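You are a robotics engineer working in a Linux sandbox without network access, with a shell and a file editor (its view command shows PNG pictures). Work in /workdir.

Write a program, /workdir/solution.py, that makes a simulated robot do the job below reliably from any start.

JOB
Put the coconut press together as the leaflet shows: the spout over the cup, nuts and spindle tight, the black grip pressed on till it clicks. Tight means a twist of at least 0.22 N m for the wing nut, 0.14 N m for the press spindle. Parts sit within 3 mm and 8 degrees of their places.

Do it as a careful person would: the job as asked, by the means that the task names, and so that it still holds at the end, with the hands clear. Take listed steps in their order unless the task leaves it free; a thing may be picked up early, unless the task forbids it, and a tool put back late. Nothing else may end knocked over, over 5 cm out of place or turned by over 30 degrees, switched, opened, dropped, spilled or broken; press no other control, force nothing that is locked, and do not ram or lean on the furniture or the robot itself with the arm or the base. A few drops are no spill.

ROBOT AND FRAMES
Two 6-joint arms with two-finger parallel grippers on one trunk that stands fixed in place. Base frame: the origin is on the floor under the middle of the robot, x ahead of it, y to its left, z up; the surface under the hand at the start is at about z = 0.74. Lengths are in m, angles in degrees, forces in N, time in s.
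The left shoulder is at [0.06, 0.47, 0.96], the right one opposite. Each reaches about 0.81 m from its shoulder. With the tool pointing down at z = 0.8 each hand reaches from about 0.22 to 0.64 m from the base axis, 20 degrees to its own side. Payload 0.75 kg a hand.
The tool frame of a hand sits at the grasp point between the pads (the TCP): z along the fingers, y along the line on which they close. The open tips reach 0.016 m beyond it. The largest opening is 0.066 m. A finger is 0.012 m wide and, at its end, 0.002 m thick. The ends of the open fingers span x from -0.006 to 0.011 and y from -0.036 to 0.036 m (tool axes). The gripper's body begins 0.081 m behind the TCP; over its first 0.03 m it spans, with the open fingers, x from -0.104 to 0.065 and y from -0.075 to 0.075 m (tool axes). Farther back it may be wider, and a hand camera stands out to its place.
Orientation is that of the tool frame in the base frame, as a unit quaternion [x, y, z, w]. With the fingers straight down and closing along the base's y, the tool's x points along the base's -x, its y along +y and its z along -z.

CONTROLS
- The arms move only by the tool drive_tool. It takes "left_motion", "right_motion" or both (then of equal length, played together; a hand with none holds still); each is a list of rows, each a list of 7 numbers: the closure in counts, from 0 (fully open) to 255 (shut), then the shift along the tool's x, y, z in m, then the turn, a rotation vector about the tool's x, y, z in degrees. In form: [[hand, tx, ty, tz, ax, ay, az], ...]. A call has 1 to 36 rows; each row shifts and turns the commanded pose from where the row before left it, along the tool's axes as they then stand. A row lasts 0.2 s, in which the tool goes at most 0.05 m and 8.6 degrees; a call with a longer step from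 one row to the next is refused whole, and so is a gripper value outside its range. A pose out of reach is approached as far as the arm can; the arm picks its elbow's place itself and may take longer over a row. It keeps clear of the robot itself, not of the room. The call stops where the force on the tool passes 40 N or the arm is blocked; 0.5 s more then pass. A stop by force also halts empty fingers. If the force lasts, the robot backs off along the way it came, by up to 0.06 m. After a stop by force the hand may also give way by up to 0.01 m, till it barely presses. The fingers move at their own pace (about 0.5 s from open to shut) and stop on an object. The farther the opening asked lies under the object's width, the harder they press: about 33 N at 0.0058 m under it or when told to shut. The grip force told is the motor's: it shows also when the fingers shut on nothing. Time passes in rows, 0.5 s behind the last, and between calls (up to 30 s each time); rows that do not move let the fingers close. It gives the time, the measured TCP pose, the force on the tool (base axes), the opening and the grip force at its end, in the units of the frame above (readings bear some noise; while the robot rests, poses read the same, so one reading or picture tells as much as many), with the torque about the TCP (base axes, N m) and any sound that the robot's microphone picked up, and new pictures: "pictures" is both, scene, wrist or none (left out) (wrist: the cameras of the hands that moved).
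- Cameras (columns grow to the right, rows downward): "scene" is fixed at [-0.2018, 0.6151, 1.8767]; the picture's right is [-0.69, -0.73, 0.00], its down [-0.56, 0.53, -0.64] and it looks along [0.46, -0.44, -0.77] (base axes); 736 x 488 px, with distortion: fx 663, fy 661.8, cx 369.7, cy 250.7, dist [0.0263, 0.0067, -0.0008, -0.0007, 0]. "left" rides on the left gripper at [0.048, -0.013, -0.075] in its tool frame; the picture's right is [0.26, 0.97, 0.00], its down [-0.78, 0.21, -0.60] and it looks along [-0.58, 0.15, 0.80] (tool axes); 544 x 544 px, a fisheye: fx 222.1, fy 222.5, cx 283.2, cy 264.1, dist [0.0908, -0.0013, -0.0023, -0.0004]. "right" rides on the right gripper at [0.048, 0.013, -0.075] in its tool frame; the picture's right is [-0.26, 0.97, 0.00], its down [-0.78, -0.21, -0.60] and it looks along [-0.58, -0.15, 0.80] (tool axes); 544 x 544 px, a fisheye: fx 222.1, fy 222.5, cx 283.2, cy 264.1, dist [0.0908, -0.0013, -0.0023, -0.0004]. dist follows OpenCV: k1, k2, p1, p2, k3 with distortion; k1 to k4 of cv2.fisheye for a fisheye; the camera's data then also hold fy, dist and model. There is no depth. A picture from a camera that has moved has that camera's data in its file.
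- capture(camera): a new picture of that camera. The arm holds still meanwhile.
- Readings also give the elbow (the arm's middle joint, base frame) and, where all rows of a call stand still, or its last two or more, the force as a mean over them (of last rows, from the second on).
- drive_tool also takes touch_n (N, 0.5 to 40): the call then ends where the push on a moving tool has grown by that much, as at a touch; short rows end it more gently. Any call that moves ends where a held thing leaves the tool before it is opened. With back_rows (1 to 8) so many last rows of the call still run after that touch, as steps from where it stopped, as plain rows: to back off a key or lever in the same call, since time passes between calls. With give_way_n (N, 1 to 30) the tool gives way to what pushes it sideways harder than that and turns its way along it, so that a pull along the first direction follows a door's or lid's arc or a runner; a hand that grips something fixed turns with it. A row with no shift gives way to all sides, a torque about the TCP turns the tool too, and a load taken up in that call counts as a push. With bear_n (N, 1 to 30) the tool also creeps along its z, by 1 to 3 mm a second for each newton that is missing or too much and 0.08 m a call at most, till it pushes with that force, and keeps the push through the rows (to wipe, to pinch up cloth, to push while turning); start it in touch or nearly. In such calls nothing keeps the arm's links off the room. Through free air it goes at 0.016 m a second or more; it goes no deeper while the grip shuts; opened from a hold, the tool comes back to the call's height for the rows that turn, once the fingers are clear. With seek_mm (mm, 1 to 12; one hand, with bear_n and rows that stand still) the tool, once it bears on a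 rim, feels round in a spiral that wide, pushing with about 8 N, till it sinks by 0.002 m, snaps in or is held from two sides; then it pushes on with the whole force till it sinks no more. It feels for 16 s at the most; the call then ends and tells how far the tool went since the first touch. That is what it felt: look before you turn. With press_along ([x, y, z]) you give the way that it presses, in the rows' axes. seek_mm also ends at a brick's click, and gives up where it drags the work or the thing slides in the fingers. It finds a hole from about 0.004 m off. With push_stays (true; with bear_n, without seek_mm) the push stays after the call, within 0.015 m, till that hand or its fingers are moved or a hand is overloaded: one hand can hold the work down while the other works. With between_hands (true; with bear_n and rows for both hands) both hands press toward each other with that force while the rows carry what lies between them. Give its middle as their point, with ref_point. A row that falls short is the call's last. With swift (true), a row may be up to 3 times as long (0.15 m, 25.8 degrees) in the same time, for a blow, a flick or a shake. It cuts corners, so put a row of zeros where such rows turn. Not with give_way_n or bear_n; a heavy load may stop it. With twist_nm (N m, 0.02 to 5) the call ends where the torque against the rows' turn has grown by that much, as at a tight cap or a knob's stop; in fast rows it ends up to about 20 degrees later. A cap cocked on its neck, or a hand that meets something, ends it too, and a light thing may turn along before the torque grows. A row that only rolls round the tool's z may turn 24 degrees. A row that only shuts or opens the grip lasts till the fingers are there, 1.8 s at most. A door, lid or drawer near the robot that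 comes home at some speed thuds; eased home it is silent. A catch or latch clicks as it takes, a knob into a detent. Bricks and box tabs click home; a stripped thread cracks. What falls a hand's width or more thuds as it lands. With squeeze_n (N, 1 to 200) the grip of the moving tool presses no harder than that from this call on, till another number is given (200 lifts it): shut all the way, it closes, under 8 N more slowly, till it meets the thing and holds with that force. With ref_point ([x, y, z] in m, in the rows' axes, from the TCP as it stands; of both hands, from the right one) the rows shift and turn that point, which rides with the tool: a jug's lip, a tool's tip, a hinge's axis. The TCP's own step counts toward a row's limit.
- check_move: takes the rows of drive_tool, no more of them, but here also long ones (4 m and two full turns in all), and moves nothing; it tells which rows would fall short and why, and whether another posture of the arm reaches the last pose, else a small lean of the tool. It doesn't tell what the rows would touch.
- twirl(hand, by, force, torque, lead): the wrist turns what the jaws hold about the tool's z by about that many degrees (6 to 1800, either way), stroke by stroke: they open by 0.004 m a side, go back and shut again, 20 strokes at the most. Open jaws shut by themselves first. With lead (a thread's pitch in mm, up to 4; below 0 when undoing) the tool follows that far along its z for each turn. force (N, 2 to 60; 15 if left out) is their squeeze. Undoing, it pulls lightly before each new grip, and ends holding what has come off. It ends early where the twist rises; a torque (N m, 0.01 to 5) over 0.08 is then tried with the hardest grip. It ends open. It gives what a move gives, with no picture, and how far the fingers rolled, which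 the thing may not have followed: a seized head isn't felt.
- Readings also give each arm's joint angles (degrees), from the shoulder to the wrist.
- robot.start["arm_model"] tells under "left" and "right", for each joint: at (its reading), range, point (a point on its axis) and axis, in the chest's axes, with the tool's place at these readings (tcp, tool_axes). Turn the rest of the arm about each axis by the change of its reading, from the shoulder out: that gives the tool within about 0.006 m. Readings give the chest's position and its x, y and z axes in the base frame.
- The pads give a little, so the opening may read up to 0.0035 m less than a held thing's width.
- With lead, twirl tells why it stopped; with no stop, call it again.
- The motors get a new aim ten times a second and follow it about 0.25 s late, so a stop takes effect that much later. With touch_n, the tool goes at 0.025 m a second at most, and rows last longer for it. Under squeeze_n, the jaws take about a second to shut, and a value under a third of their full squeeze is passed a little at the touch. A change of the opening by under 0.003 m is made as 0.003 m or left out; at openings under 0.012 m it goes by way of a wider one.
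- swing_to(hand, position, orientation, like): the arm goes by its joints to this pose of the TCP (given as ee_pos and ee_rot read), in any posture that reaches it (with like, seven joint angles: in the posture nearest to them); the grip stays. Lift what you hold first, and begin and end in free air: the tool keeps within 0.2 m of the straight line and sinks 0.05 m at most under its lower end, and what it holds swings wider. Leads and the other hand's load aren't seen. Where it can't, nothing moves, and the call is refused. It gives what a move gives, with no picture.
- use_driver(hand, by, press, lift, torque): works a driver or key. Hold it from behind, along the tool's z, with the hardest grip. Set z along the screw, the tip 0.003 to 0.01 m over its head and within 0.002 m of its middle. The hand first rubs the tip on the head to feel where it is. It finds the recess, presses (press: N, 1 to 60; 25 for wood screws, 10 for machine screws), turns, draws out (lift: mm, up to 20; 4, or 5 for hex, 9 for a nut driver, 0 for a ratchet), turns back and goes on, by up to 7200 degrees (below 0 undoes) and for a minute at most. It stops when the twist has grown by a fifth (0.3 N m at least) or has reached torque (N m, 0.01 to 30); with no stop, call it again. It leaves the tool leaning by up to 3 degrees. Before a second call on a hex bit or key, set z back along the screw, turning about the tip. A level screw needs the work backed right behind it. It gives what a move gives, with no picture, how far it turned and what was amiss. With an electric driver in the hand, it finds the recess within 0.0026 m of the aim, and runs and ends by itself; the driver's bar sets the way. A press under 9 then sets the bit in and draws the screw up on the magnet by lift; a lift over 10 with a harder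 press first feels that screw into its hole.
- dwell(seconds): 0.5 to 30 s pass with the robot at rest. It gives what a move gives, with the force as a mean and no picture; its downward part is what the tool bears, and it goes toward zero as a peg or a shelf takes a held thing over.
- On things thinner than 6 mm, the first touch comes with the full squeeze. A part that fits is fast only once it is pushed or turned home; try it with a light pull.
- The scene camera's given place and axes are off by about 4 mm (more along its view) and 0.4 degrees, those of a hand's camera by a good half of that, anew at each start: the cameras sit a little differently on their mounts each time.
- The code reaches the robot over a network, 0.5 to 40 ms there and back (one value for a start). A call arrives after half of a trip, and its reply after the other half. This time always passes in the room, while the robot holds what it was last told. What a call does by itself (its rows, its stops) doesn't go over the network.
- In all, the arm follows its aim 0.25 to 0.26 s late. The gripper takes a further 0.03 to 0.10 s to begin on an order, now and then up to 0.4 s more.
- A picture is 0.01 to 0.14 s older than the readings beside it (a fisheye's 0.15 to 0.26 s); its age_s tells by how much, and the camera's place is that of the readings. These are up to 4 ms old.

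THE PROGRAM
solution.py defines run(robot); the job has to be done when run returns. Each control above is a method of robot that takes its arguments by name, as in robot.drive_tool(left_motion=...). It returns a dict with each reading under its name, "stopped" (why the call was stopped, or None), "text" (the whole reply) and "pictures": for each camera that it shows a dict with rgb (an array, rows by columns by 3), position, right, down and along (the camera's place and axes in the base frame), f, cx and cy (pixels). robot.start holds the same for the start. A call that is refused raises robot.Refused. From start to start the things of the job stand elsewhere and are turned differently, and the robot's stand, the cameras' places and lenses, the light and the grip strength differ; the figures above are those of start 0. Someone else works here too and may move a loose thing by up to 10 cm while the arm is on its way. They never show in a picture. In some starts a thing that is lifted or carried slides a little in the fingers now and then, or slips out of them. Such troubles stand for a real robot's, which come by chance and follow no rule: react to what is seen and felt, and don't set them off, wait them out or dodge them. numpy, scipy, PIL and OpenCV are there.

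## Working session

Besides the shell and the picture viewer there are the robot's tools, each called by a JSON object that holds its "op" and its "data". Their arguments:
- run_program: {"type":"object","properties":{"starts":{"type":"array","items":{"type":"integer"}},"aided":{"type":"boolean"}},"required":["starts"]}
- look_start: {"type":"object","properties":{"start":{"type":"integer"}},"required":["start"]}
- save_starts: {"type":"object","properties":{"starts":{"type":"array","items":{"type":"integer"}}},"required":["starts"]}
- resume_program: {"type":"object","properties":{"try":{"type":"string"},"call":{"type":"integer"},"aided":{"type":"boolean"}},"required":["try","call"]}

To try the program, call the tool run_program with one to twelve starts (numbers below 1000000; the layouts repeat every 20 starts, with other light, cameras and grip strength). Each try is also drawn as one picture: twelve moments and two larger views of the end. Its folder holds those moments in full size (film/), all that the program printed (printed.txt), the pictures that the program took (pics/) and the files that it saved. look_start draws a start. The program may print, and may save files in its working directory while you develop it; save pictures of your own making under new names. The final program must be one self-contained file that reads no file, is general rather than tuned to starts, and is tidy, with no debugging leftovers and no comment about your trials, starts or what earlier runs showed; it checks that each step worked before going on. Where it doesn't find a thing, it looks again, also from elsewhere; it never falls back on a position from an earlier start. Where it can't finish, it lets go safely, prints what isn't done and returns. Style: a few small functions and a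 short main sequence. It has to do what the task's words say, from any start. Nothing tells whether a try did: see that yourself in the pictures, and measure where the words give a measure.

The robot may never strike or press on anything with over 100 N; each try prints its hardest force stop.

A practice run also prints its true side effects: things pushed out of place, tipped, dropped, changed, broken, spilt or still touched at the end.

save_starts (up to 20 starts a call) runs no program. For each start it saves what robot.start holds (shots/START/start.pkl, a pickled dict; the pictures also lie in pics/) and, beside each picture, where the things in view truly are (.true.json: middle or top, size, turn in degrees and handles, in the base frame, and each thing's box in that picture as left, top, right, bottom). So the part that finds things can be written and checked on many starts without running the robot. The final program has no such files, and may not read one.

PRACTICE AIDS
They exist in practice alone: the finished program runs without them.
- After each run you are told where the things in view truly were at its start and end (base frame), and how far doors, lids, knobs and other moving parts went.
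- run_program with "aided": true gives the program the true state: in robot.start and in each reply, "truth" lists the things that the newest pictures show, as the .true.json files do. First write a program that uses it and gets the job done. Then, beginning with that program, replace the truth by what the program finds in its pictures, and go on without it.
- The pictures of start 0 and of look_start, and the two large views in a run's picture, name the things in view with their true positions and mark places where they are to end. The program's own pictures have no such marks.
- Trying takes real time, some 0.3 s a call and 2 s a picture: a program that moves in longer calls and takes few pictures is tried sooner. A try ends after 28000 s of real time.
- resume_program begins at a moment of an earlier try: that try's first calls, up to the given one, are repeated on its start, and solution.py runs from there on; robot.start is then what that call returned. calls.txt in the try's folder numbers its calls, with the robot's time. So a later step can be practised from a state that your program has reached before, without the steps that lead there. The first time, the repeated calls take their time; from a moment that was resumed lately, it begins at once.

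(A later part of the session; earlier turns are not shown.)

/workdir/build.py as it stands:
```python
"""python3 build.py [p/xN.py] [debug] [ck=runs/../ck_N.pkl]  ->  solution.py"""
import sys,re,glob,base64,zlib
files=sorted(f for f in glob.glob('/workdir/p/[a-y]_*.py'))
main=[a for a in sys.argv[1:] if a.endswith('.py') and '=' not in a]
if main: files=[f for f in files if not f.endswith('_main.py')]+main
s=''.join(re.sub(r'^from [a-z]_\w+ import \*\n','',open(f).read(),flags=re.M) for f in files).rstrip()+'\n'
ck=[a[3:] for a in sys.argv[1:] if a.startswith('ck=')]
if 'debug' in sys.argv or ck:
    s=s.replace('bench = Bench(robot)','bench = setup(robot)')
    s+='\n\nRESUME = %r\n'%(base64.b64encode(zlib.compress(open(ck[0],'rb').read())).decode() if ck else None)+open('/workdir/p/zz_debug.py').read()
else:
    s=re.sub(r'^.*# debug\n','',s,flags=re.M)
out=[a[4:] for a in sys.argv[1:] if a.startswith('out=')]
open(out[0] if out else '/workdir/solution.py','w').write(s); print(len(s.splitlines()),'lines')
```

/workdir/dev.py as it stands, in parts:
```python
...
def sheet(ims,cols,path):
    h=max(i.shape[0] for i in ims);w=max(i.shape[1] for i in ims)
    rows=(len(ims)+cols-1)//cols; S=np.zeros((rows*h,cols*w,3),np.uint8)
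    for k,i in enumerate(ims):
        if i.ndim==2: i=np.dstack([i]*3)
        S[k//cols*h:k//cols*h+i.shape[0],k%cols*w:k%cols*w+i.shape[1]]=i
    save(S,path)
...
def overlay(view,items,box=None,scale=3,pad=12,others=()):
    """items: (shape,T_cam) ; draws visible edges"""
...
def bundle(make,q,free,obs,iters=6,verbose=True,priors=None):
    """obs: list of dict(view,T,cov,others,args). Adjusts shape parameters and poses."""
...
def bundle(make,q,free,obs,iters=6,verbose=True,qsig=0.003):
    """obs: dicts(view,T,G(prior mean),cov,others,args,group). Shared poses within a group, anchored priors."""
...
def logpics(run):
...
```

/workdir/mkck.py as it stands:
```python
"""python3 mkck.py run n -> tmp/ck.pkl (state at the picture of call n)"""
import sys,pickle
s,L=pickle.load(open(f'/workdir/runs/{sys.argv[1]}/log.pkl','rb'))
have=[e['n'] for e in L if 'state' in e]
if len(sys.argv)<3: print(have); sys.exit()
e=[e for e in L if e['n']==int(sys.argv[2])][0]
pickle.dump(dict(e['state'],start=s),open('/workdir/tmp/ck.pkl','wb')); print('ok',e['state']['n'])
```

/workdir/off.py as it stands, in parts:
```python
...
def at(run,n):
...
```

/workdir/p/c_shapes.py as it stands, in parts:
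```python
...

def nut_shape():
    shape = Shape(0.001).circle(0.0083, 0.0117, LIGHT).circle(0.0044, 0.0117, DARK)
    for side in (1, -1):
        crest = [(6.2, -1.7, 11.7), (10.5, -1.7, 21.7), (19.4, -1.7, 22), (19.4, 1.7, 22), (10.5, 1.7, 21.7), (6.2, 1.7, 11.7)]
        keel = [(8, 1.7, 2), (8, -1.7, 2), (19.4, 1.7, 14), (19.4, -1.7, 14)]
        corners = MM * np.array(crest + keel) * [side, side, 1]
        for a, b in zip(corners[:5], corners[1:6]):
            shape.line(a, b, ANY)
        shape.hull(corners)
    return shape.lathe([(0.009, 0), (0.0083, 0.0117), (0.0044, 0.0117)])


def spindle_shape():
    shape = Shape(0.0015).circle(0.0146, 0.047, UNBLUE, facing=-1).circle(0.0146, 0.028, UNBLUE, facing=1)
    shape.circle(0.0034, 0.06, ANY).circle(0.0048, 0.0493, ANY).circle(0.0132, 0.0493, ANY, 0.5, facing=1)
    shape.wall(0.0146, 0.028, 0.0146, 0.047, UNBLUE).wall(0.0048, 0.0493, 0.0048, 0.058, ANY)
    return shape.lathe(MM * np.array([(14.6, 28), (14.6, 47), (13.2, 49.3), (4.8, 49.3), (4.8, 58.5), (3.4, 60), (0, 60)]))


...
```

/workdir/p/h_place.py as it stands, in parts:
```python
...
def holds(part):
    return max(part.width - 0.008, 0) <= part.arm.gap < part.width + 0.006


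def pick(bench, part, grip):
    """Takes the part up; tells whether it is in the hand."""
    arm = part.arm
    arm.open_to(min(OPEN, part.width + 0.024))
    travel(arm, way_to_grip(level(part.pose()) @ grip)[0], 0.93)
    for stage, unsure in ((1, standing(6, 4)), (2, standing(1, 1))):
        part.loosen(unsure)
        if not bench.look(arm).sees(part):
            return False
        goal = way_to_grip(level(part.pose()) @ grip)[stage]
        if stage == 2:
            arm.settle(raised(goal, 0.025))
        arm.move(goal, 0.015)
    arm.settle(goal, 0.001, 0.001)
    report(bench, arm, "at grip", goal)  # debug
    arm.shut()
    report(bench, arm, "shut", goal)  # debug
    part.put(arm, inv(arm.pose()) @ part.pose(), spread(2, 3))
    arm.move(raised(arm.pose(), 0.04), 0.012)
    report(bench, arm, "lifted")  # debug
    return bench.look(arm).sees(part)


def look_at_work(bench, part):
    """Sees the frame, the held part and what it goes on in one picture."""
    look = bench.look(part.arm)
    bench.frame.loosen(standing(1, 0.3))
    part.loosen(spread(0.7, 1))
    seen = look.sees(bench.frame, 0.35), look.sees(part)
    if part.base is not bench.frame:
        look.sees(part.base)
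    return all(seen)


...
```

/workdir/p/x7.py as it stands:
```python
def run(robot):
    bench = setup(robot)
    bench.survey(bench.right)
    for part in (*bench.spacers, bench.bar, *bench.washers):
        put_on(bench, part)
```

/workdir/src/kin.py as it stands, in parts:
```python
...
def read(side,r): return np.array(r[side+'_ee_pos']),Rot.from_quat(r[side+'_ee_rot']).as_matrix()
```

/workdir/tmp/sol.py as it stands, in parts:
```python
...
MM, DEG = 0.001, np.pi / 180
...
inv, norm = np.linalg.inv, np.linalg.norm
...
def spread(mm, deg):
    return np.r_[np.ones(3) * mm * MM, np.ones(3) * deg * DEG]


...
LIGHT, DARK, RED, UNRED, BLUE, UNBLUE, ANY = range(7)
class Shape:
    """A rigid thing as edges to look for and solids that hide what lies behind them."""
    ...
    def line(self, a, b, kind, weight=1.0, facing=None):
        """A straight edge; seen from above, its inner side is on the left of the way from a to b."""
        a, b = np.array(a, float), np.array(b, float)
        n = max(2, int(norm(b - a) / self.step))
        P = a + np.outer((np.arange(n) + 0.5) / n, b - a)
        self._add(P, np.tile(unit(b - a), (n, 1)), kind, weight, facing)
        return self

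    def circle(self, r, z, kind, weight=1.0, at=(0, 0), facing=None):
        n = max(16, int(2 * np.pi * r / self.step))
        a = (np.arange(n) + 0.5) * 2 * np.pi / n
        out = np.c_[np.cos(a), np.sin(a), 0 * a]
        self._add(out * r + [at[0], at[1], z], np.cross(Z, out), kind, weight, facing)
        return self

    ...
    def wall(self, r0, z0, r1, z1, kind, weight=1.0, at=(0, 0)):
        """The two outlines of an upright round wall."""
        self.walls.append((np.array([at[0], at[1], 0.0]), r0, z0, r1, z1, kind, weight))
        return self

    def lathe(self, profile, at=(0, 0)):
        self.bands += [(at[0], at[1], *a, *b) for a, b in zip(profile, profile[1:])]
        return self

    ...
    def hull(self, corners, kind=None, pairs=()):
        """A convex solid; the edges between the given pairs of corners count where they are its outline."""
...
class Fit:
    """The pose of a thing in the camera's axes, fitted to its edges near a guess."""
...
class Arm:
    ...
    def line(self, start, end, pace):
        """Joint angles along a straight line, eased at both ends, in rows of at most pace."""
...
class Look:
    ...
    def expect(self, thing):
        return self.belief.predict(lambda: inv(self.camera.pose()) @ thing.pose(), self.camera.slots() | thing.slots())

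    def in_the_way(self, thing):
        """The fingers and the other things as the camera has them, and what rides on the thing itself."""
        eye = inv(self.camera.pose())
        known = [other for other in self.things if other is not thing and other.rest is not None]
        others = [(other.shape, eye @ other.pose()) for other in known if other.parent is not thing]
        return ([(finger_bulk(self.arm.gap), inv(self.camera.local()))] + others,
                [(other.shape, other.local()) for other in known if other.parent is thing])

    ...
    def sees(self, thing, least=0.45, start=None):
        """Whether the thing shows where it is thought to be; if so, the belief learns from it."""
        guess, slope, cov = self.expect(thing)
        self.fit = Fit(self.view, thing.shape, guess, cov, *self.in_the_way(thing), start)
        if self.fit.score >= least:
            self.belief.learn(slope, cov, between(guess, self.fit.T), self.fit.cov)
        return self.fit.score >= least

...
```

View /workdir/tmp/a.png

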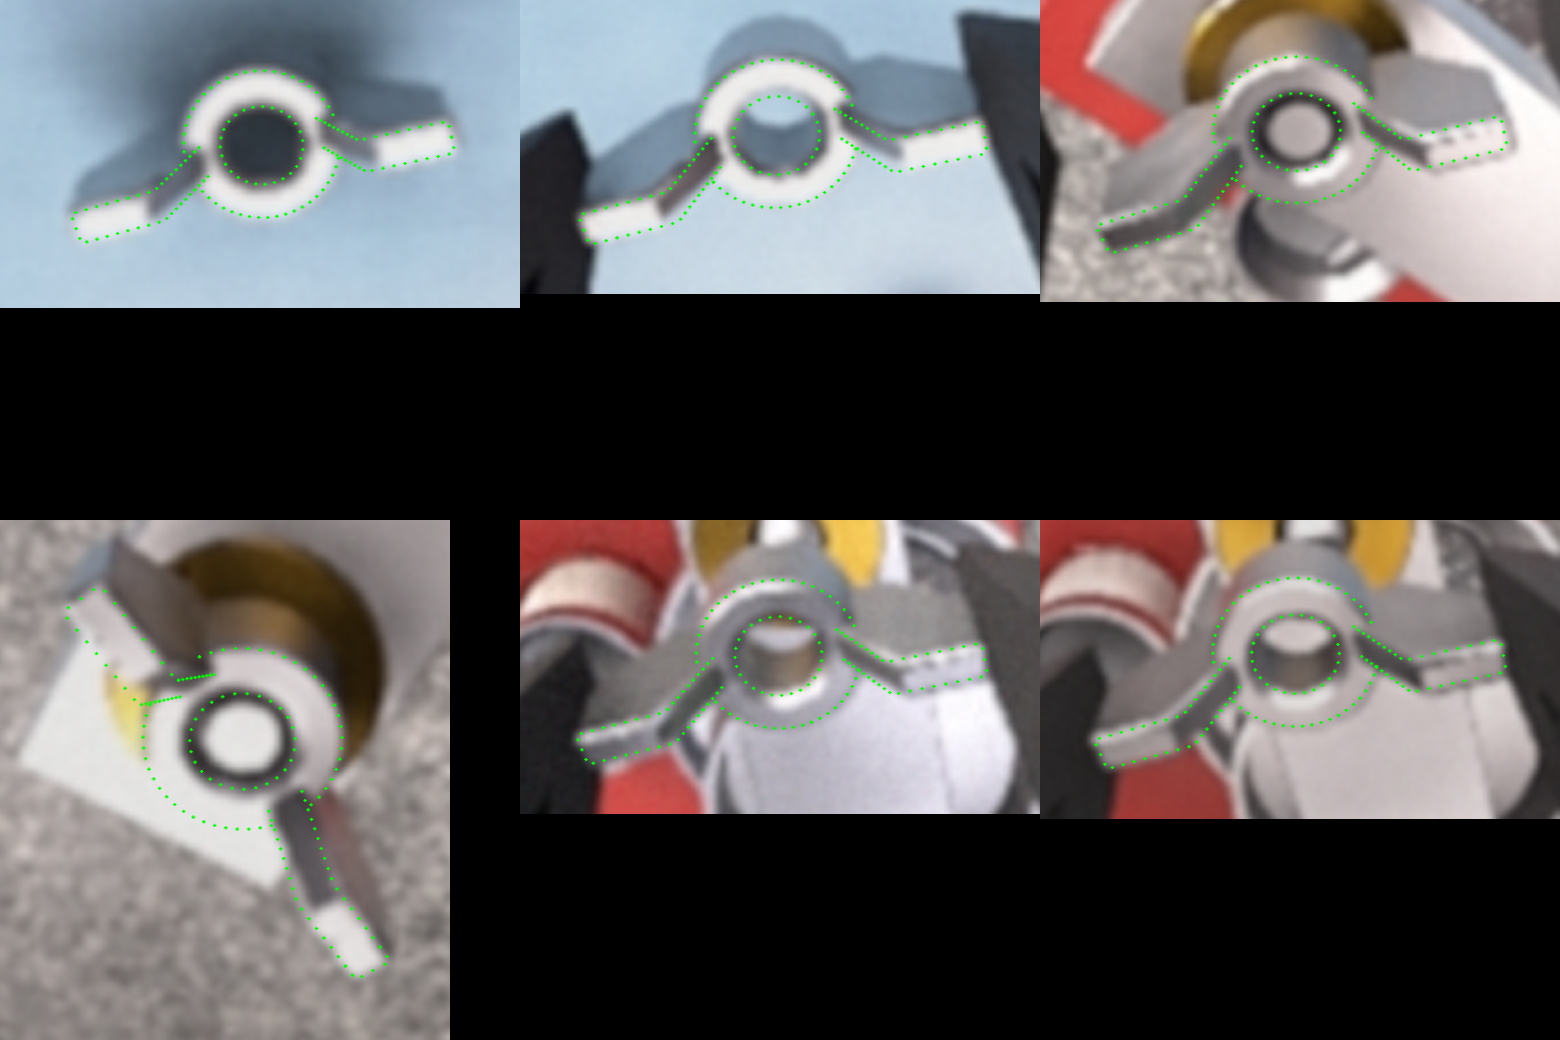

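```bash
cd /workdir && cat > tmp/bn.py <<'E'
from off import *
def make(q):
    shape = Shape(0.001).circle(q['r1'], q['h'], ANY).circle(q['ri'], q['h'], DARK).circle(q['r0'], q['z0'], ANY, facing=1)
    shape.wall(q['r0'], q['z0'], q['r1'], q['h'], ANY)
    t=q['t']
    profile = [(q['ax'], q['h']), (q['bx'], q['bz']), (q['cx'], q['cz']), (q['dx'], q['dz']), (q['ex'], q['ez']), (0.008, q['fz'])]
    for side in (1, -1):
        faces = [np.array([(x, y, z) for x, z in profile]) * [side, side, 1] for y in (-t, t)]
        for face in faces:
            for a, b in zip(face, face[1:]):
                shape.line(a, b, ANY)
        shape.line(faces[0][2], faces[1][2], ANY)
        shape.hull(np.vstack(faces))
    return shape.lathe([(q['r0'], 0), (q['r1'], q['h']), (q['ri'], q['h'])])
q={k:v*1e-3 for k,v in dict(r1=8.3,h=11.7,ri=4.4,r0=9,z0=0,t=1.7,ax=6.2,bx=10.5,bz=21.7,cx=19.4,cz=22,dx=19.6,dz=14,ex=12.5,ez=6,fz=4).items()}
obs=[];ims=[]
for run in ('016_start0','016_start3','017_start3','018_start3','020_start3','021_start3'):
    s,L,P=logpics(run)
    for n in P:
        if run[:3]=='016' and n<400: continue
        b,look=at(run,n)
        for nut in b.nuts:
            if nut.rest is None: continue
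            guess,slope,cov=look.expect(nut); o,r=look.in_the_way(nut)
            if norm(guess[:3,3])>.17 or guess[2,3]<.04: continue
            f=Fit(look.view,nut.shape,guess,cov+np.diag(spread(.5,.5)**2),o,r)
            if f.score>.38 and f.shown>.8: obs.append(dict(view=look.view,T=f.T,cov=np.diag(np.r_[2e-3,2e-3,1e-3,.02,.02,.05]**2),others=o,name=(run,n),old=f.score))
print(len(obs))
q=bundle(make,q,[k for k in q if k not in('cz',)],obs,8)
print([(o['name'][1],round(o['old'],2),round(o['score'],2)) for o in obs])
for o in obs[::len(obs)//9][:9]: ims.append(overlay(o['view'],[(make(q),o['T'])],scale=480,others=o['others']))
sheet(ims,3,'tmp/a.png')
E
python3 - < tmp/bn.py
```

```text
45
score 0.528 r1=8.33~0.02 h=11.57~0.09 ri=4.71~0.02 r0=8.19~0.06 z0=0.63~0.22 t=1.59~0.01 ax=5.66~0.06 bx=11.72~0.06 bz=22.07~0.10 cx=19.50~0.04 dx=20.14~0.07 dz=11.67~0.17 ex=11.86~0.28 ez=2.96~0.28 fz=2.27~0.26
[(436, np.float64(0.62), np.float64(0.49)), (445, np.float64(0.65), np.float64(0.57)), (452, np.float64(0.46), np.float64(0.5)), (456, np.float64(0.48), np.float64(0.49)), (458, np.float64(0.44), np.float64(0.42)), (404, np.float64(0.59), np.float64(0.46)), (410, np.float64(0.59), np.float64(0.47)), (473, np.float64(0.62), np.float64(0.54)), (479, np.float64(0.46), np.float64(0.56)), (482, np.float64(0.54), np.float64(0.58)), (484, np.float64(0.48), np.float64(0.52)), (485, np.float64(0.48), np.float64(0.51)), (487, np.float64(0.5), np.float64(0.54)), (501, np.float64(0.48), np.float64(0.57)), (503, np.float64(0.45), np.float64(0.53)), (505, np.float64(0.41), np.float64(0.51)), (507, np.float64(0.41), np.float64(0.49)), (515, np.float64(0.4), np.float64(0.55)), (521, np.float64(0.46), np.float64(0.5)), (529, np.float64(0.44), np.float64(0.48)), (531, np.float64(0.43), np.float64(0.52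)), (533, np.float64(0.4), np.float64(0.56)), (537, np.float64(0.46), np.float64(0.51)), (539, np.float64(0.46), np.float64(0.5)), (545, np.float64(0.47), np.float64(0.49)), (547, np.float64(0.48), np.float64(0.49)), (485, np.float64(0.49), np.float64(0.5)), (487, np.float64(0.54), np.float64(0.56)), (502, np.float64(0.49), np.float64(0.54)), (514, np.float64(0.54), np.float64(0.54)), (521, np.float64(0.55), np.float64(0.54)), (529, np.float64(0.55), np.float64(0.57)), (535, np.float64(0.55), np.float64(0.57)), (542, np.float64(0.54), np.float64(0.56)), (557, np.float64(0.56), np.float64(0.57)), (567, np.float64(0.55), np.float64(0.57)), (574, np.float64(0.59), np.float64(0.59)), (586, np.float64(0.59), np.float64(0.61)), (629, np.float64(0.56), np.float64(0.58)), (630, np.float64(0.57), np.float64(0.59)), (668, np.float64(0.48), np.float64(0.47)), (677, np.float64(0.45), np.float64(0.49)), (698, np.float64(0.42), np.float64(0.47)), (735, np.float64(0.6), np.float64(0.59)), (746, np.float64(0.41), np.float64(0.49))]
```

View /workdir/tmp/a.png

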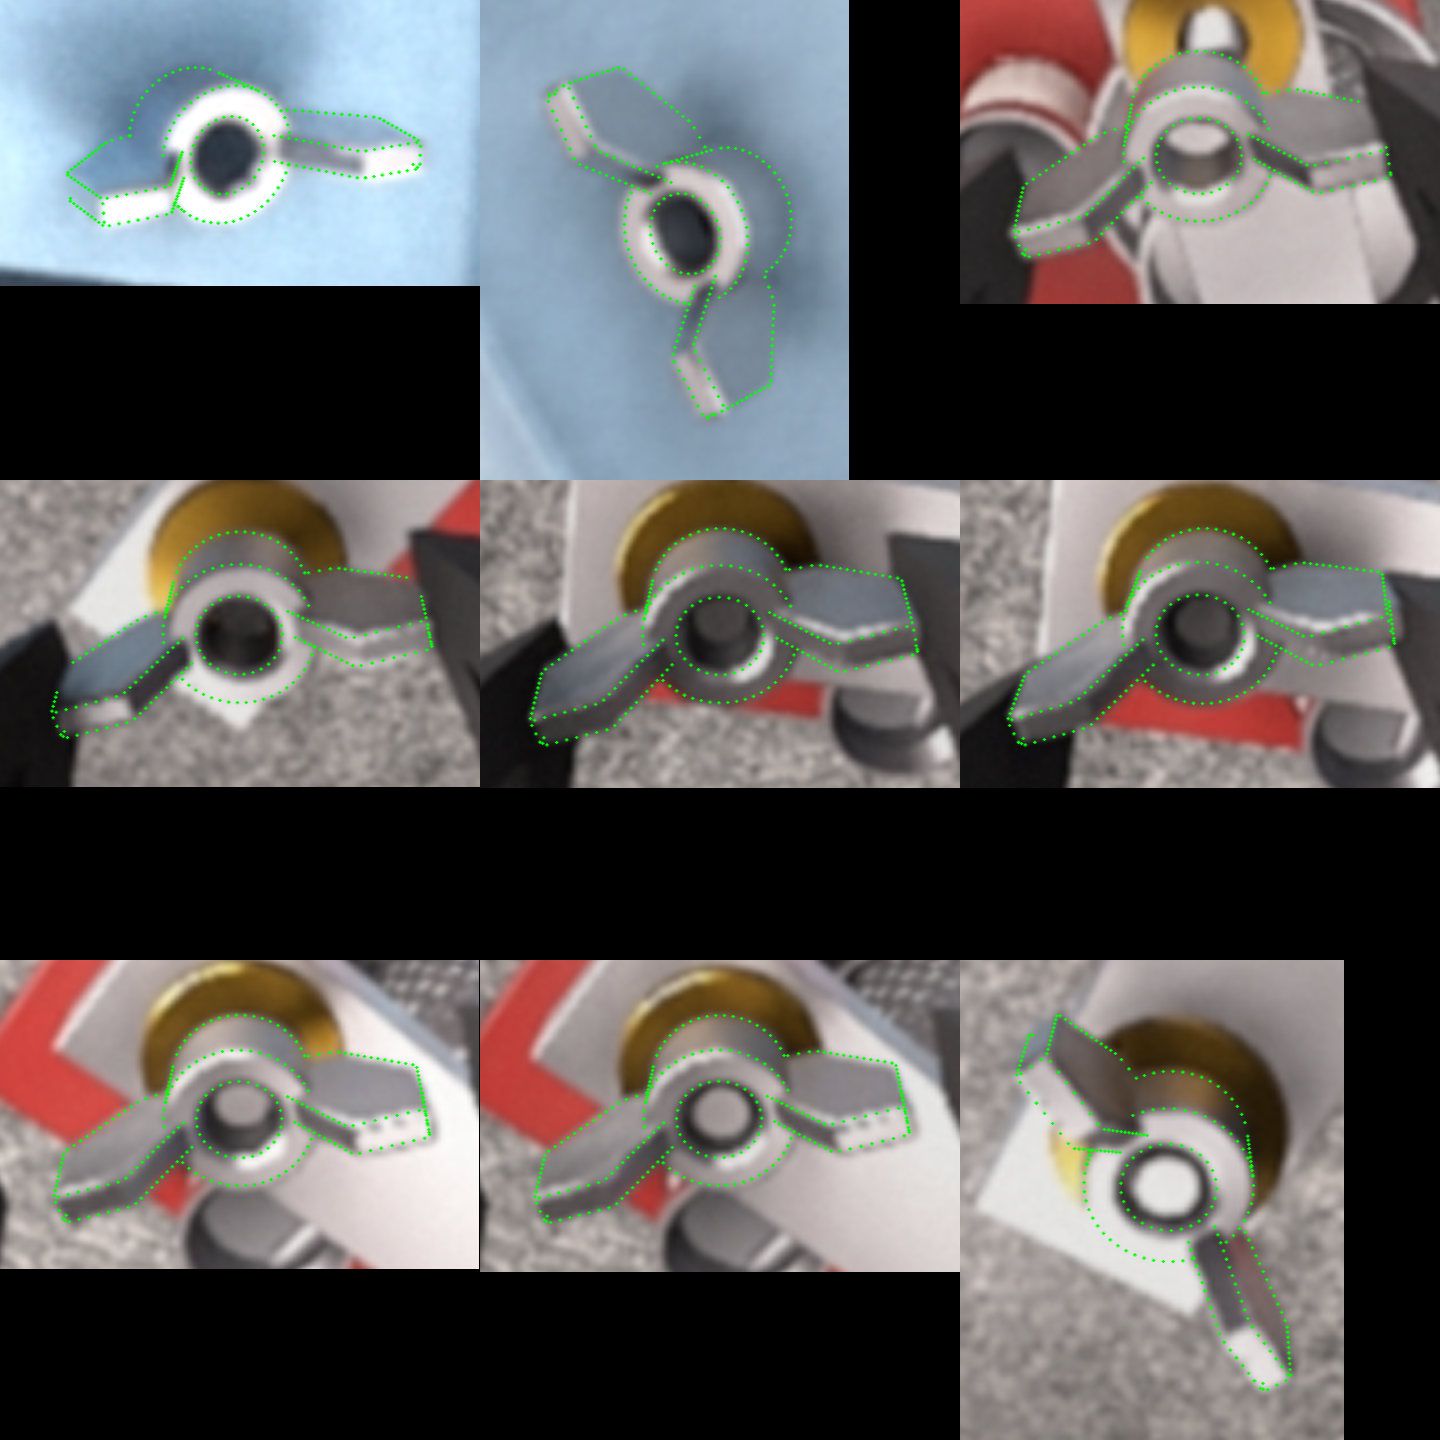

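```bash
cd /workdir && python3 - <<'E'
f='/workdir/p/c_shapes.py'; s=open(f).read()
a=s.index('def nut_shape'); b=s.index('def spindle_shape')
s=s[:a]+'''def nut_shape():
    shape = Shape(0.001).circle(0.0083, 0.0116, LIGHT).circle(0.0046, 0.0116, DARK)
    shape.circle(0.0082, 0.0005, ANY, 0.5, facing=1).wall(0.0082, 0, 0.0083, 0.0116, ANY, 0.5)
    wing = [(5.7, 11.6), (11.7, 22), (19.5, 22), (20.1, 11.7), (11.9, 3), (8, 2.3)]
    for side in (1, -1):
        faces = [MM * np.array([(side * x, y, z) for x, z in wing]) for y in (-1.6, 1.6)]
        for face in faces:
            for a, b, weight in zip(face, face[1:], (1, 1, 0.5, 0.5, 0.5)):
                shape.line(a, b, ANY, weight)
        shape.line(faces[0][2], faces[1][2], ANY).hull(np.vstack(faces))
    return shape.lathe([(0.0082, 0), (0.0083, 0.0116), (0.0046, 0.0116)])


'''+s[b:]
open(f,'w').write(s)
f='/workdir/p/h_place.py'; s=open(f).read()
s=s.replace("    return bench.look(arm).sees(part)\n","    return bench.look(arm).sees(part, 0.3) and holds(part)\n")
s=s.replace("look.sees(bench.frame, 0.35), look.sees(part)\n","look.sees(bench.frame, 0.35), look.sees(part, 0.3)\n")
open(f,'w').write(s)
E
python3 mkck.py 020_start3 728 && python3 build.py p/x11.py ck=tmp/ck.pkl
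```

```text
ok 728
1552 lines
```

{"op": "resume_program", "data": {"try": "020_start3", "call": 728, "aided": true}}

```text
start 3: the program ran to its end; ended at 1842 s after 337 calls; force stops 0; side effects: press knob is still touched; picture: runs/022_start3/film.png
truly, at the start (base frame, m): press frame middle [0.46, 0.016, 0.842], turned -172.0 degrees; milk cup middle [0.343, 0.263, 0.764], turned -95.0 degrees; milk strainer middle [0.364, 0.376, 0.755], turned -95.0 degrees; drip pan middle [0.531, 0.362, 0.757], turned -95.0 degrees; press basket middle [0.547, 0.236, 0.778], turned -95.0 degrees; plunger middle [0.446, 0.25, 0.762], turned -95.0 degrees; post spacer middle [0.501, -0.178, 0.763], turned -89.0 degrees; post spacer middle [0.502, -0.233, 0.763], turned -89.0 degrees; cross bar middle [0.577, -0.262, 0.75], turned -89.0 degrees; thick washer middle [0.431, -0.179, 0.757], turned -89.0 degrees; thick washer middle [0.432, -0.234, 0.757], turned -89.0 degrees; wing nut middle [0.356, -0.186, 0.754], turned -89.0 degrees; wing nut middle [0.357, -0.257, 0.754], turned -89.0 degrees; press spindle middle [0.503, -0.323, 0.776], turned -89.0 degrees; star grip middle [0.408, -0.335, 0.757], turned -89.0 degrees; fittings tray middle [0.467, -0.264, 0.755], turned -89.0 degrees
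truly, at the end (base frame, m): press frame middle [0.333, -0.025, 0.842], turned 178.0 degrees; milk cup middle [0.336, 0.027, 0.773], turned 81.0 degrees; milk strainer middle [0.336, 0.027, 0.792], turned 51.0 degrees; drip pan middle [0.332, -0.043, 0.819], turned 178.0 degrees; press basket middle [0.332, -0.056, 0.85], turned -82.0 degrees; plunger middle [0.331, -0.055, 0.882], turned 81.0 degrees; post spacer middle [0.407, -0.058, 0.895], turned 178.0 degrees; post spacer middle [0.257, -0.051, 0.895], turned -48.0 degrees; cross bar middle [0.333, -0.054, 0.922], turned -3.0 degrees; thick washer middle [0.257, -0.051, 0.931], turned 87.0 degrees; thick washer middle [0.407, -0.058, 0.931], turned 177.0 degrees; wing nut middle [0.257, -0.052, 0.944], turned -112.0 degrees; wing nut middle [0.407, -0.058, 0.944], turned -157.0 degrees; press spindle middle [0.333, -0.054, 0.934], turned 178.0 degrees; star grip middle [0.33, -0.053, 0.991], turned 58.0 degrees; basket tray middle [0.454, 0.317, 0.748], turned -95.0 degrees
01 -0.02  0.01 -0.01 -0.04  3.6 ]
     #1042 sees frame True 0.73/0.31 moved [-0.27 -0.13 -0.09] own [-0.29  2.47  1.12  0.05  0.18 -0.82] | err [ 2.1 -4.5  1.1] tilt 0.2 true 0
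     #1042 sees spindle True 0.58/1.00 moved [ 0.07  0.3  -0.82] own [-0.14 -0.07 -0.81  0.11 -0.06  0.  ] | err [ 1.  -5.  -0.2] tilt 0.1 true 0
   DONE [-0.04  0.15  2.18] ('TRUE', [0.333, -0.054, 0.934], 178.0, 0, [0.904, 0.964])
CHECKPOINT spindle done 1042 t=1792
   grip cost 0.0 lean 0 [ 20.    24.62 116.11   3.13  38.1   81.04] [ 56.08  28.15  63.76   3.08  86.75 -29.76]
     #1047 sees star grip True 0.79/1.00 moved [-0.66 -1.54  0.19] own [-1.34 -1.    0.19 -0.    0.    0.55] | err [-1.8 -4.7  0.2] tilt 0.0 true 0
     #1049 sees star grip True 0.84/1.00 moved [-0.09  0.11  0.  ] own [-1.37 -0.86  0.2  -0.   -0.    0.4 ] | err [-1.9 -4.6  0.2] tilt 0.0 true 0
#1056 at grip: frame [335.22 -29.29] 177.1 | tcp [ 407.02 -341.93  776.69] gap 66.0 F [0.4 0.8 1.1] T [-0.02  0.02  0.  ] aim-q [-0.16 -0.08  1.04 -1.35 -0.08  2.15] miss [0.44 0.22 0.1 ] [-0.23  0.08 -0.2 ]
#1057 shut: frame [335.22 -29.29] 177.1 | tcp [ 406.42 -342.35  776.4 ] gap 47.6 F [0.5 0.9 6.6] T [-0.08  0.17  0.02] aim-q [-0.13 -0.11  1.   -1.36 -0.18  1.95] miss [-0.16 -0.2  -0.19] [-0.07  0.12  0.05]
#1058 lifted: frame [335.22 -29.29] 177.1 | tcp [ 406.71 -344.03  815.72] gap 47.6 F [ 0.5  0.2 -2.9] T [ 0.06 -0.09 -0.01] aim-q [-0.   -1.43  0.53 -1.2  -0.04  1.75]
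     #1059 sees star grip True 0.81/1.00 moved [0.35 0.46 0.3 ] own [ 0.53  0.22  0.3   0.48 -1.73 -0.17] | err [-1.1 -3.9  1. ] tilt 1.6 true 1
     #1063 sees frame True 0.50/0.09 moved [-0.3  -0.24 -0.02] own [-0.14  2.52  1.03  0.09  0.18 -0.85] | err [ 1.9 -4.5  1. ] tilt 0.2 true 0
     #1063 sees star grip True 0.74/1.00 moved [ 0.17 -0.15 -0.01] own [ 0.35  0.35  0.28  0.73 -1.47 -0.16] | err [-0.6 -5.6  1.2] tilt 1.5 true 2
     #1063 sees spindle True 0.60/1.00 moved [0.39 0.16 0.24] own [-0.14 -0.03 -0.67  0.09 -0.06 -0.04] | err [ 1.1 -5.  -0. ] tilt 0.1 true 0
     #1065 sees frame True 0.78/0.32 moved [-0.06 -0.78 -0.23] own [-0.36  3.17  0.88  0.08  0.13 -0.88] | err [ 2.1 -5.2  0.9] tilt 0.2 true 0
     #1065 sees star grip True 0.71/1.00 moved [ 0.1   0.11 -0.16] own [ 0.25  0.23  0.12  0.39 -1.3  -0.27] | err [ 0.7 -5.8  1. ] tilt 0.4 true 0
     #1065 sees spindle False 0.19/0.40 moved [0. 0. 0.] own [-0.14 -0.04 -0.54  0.1  -0.07 -0.06] | err [ 1.  -5.8 -0.1] tilt 0.1 true 0
CHECKPOINT star over 1065 t=1842
calls 1065 cpu 12
```

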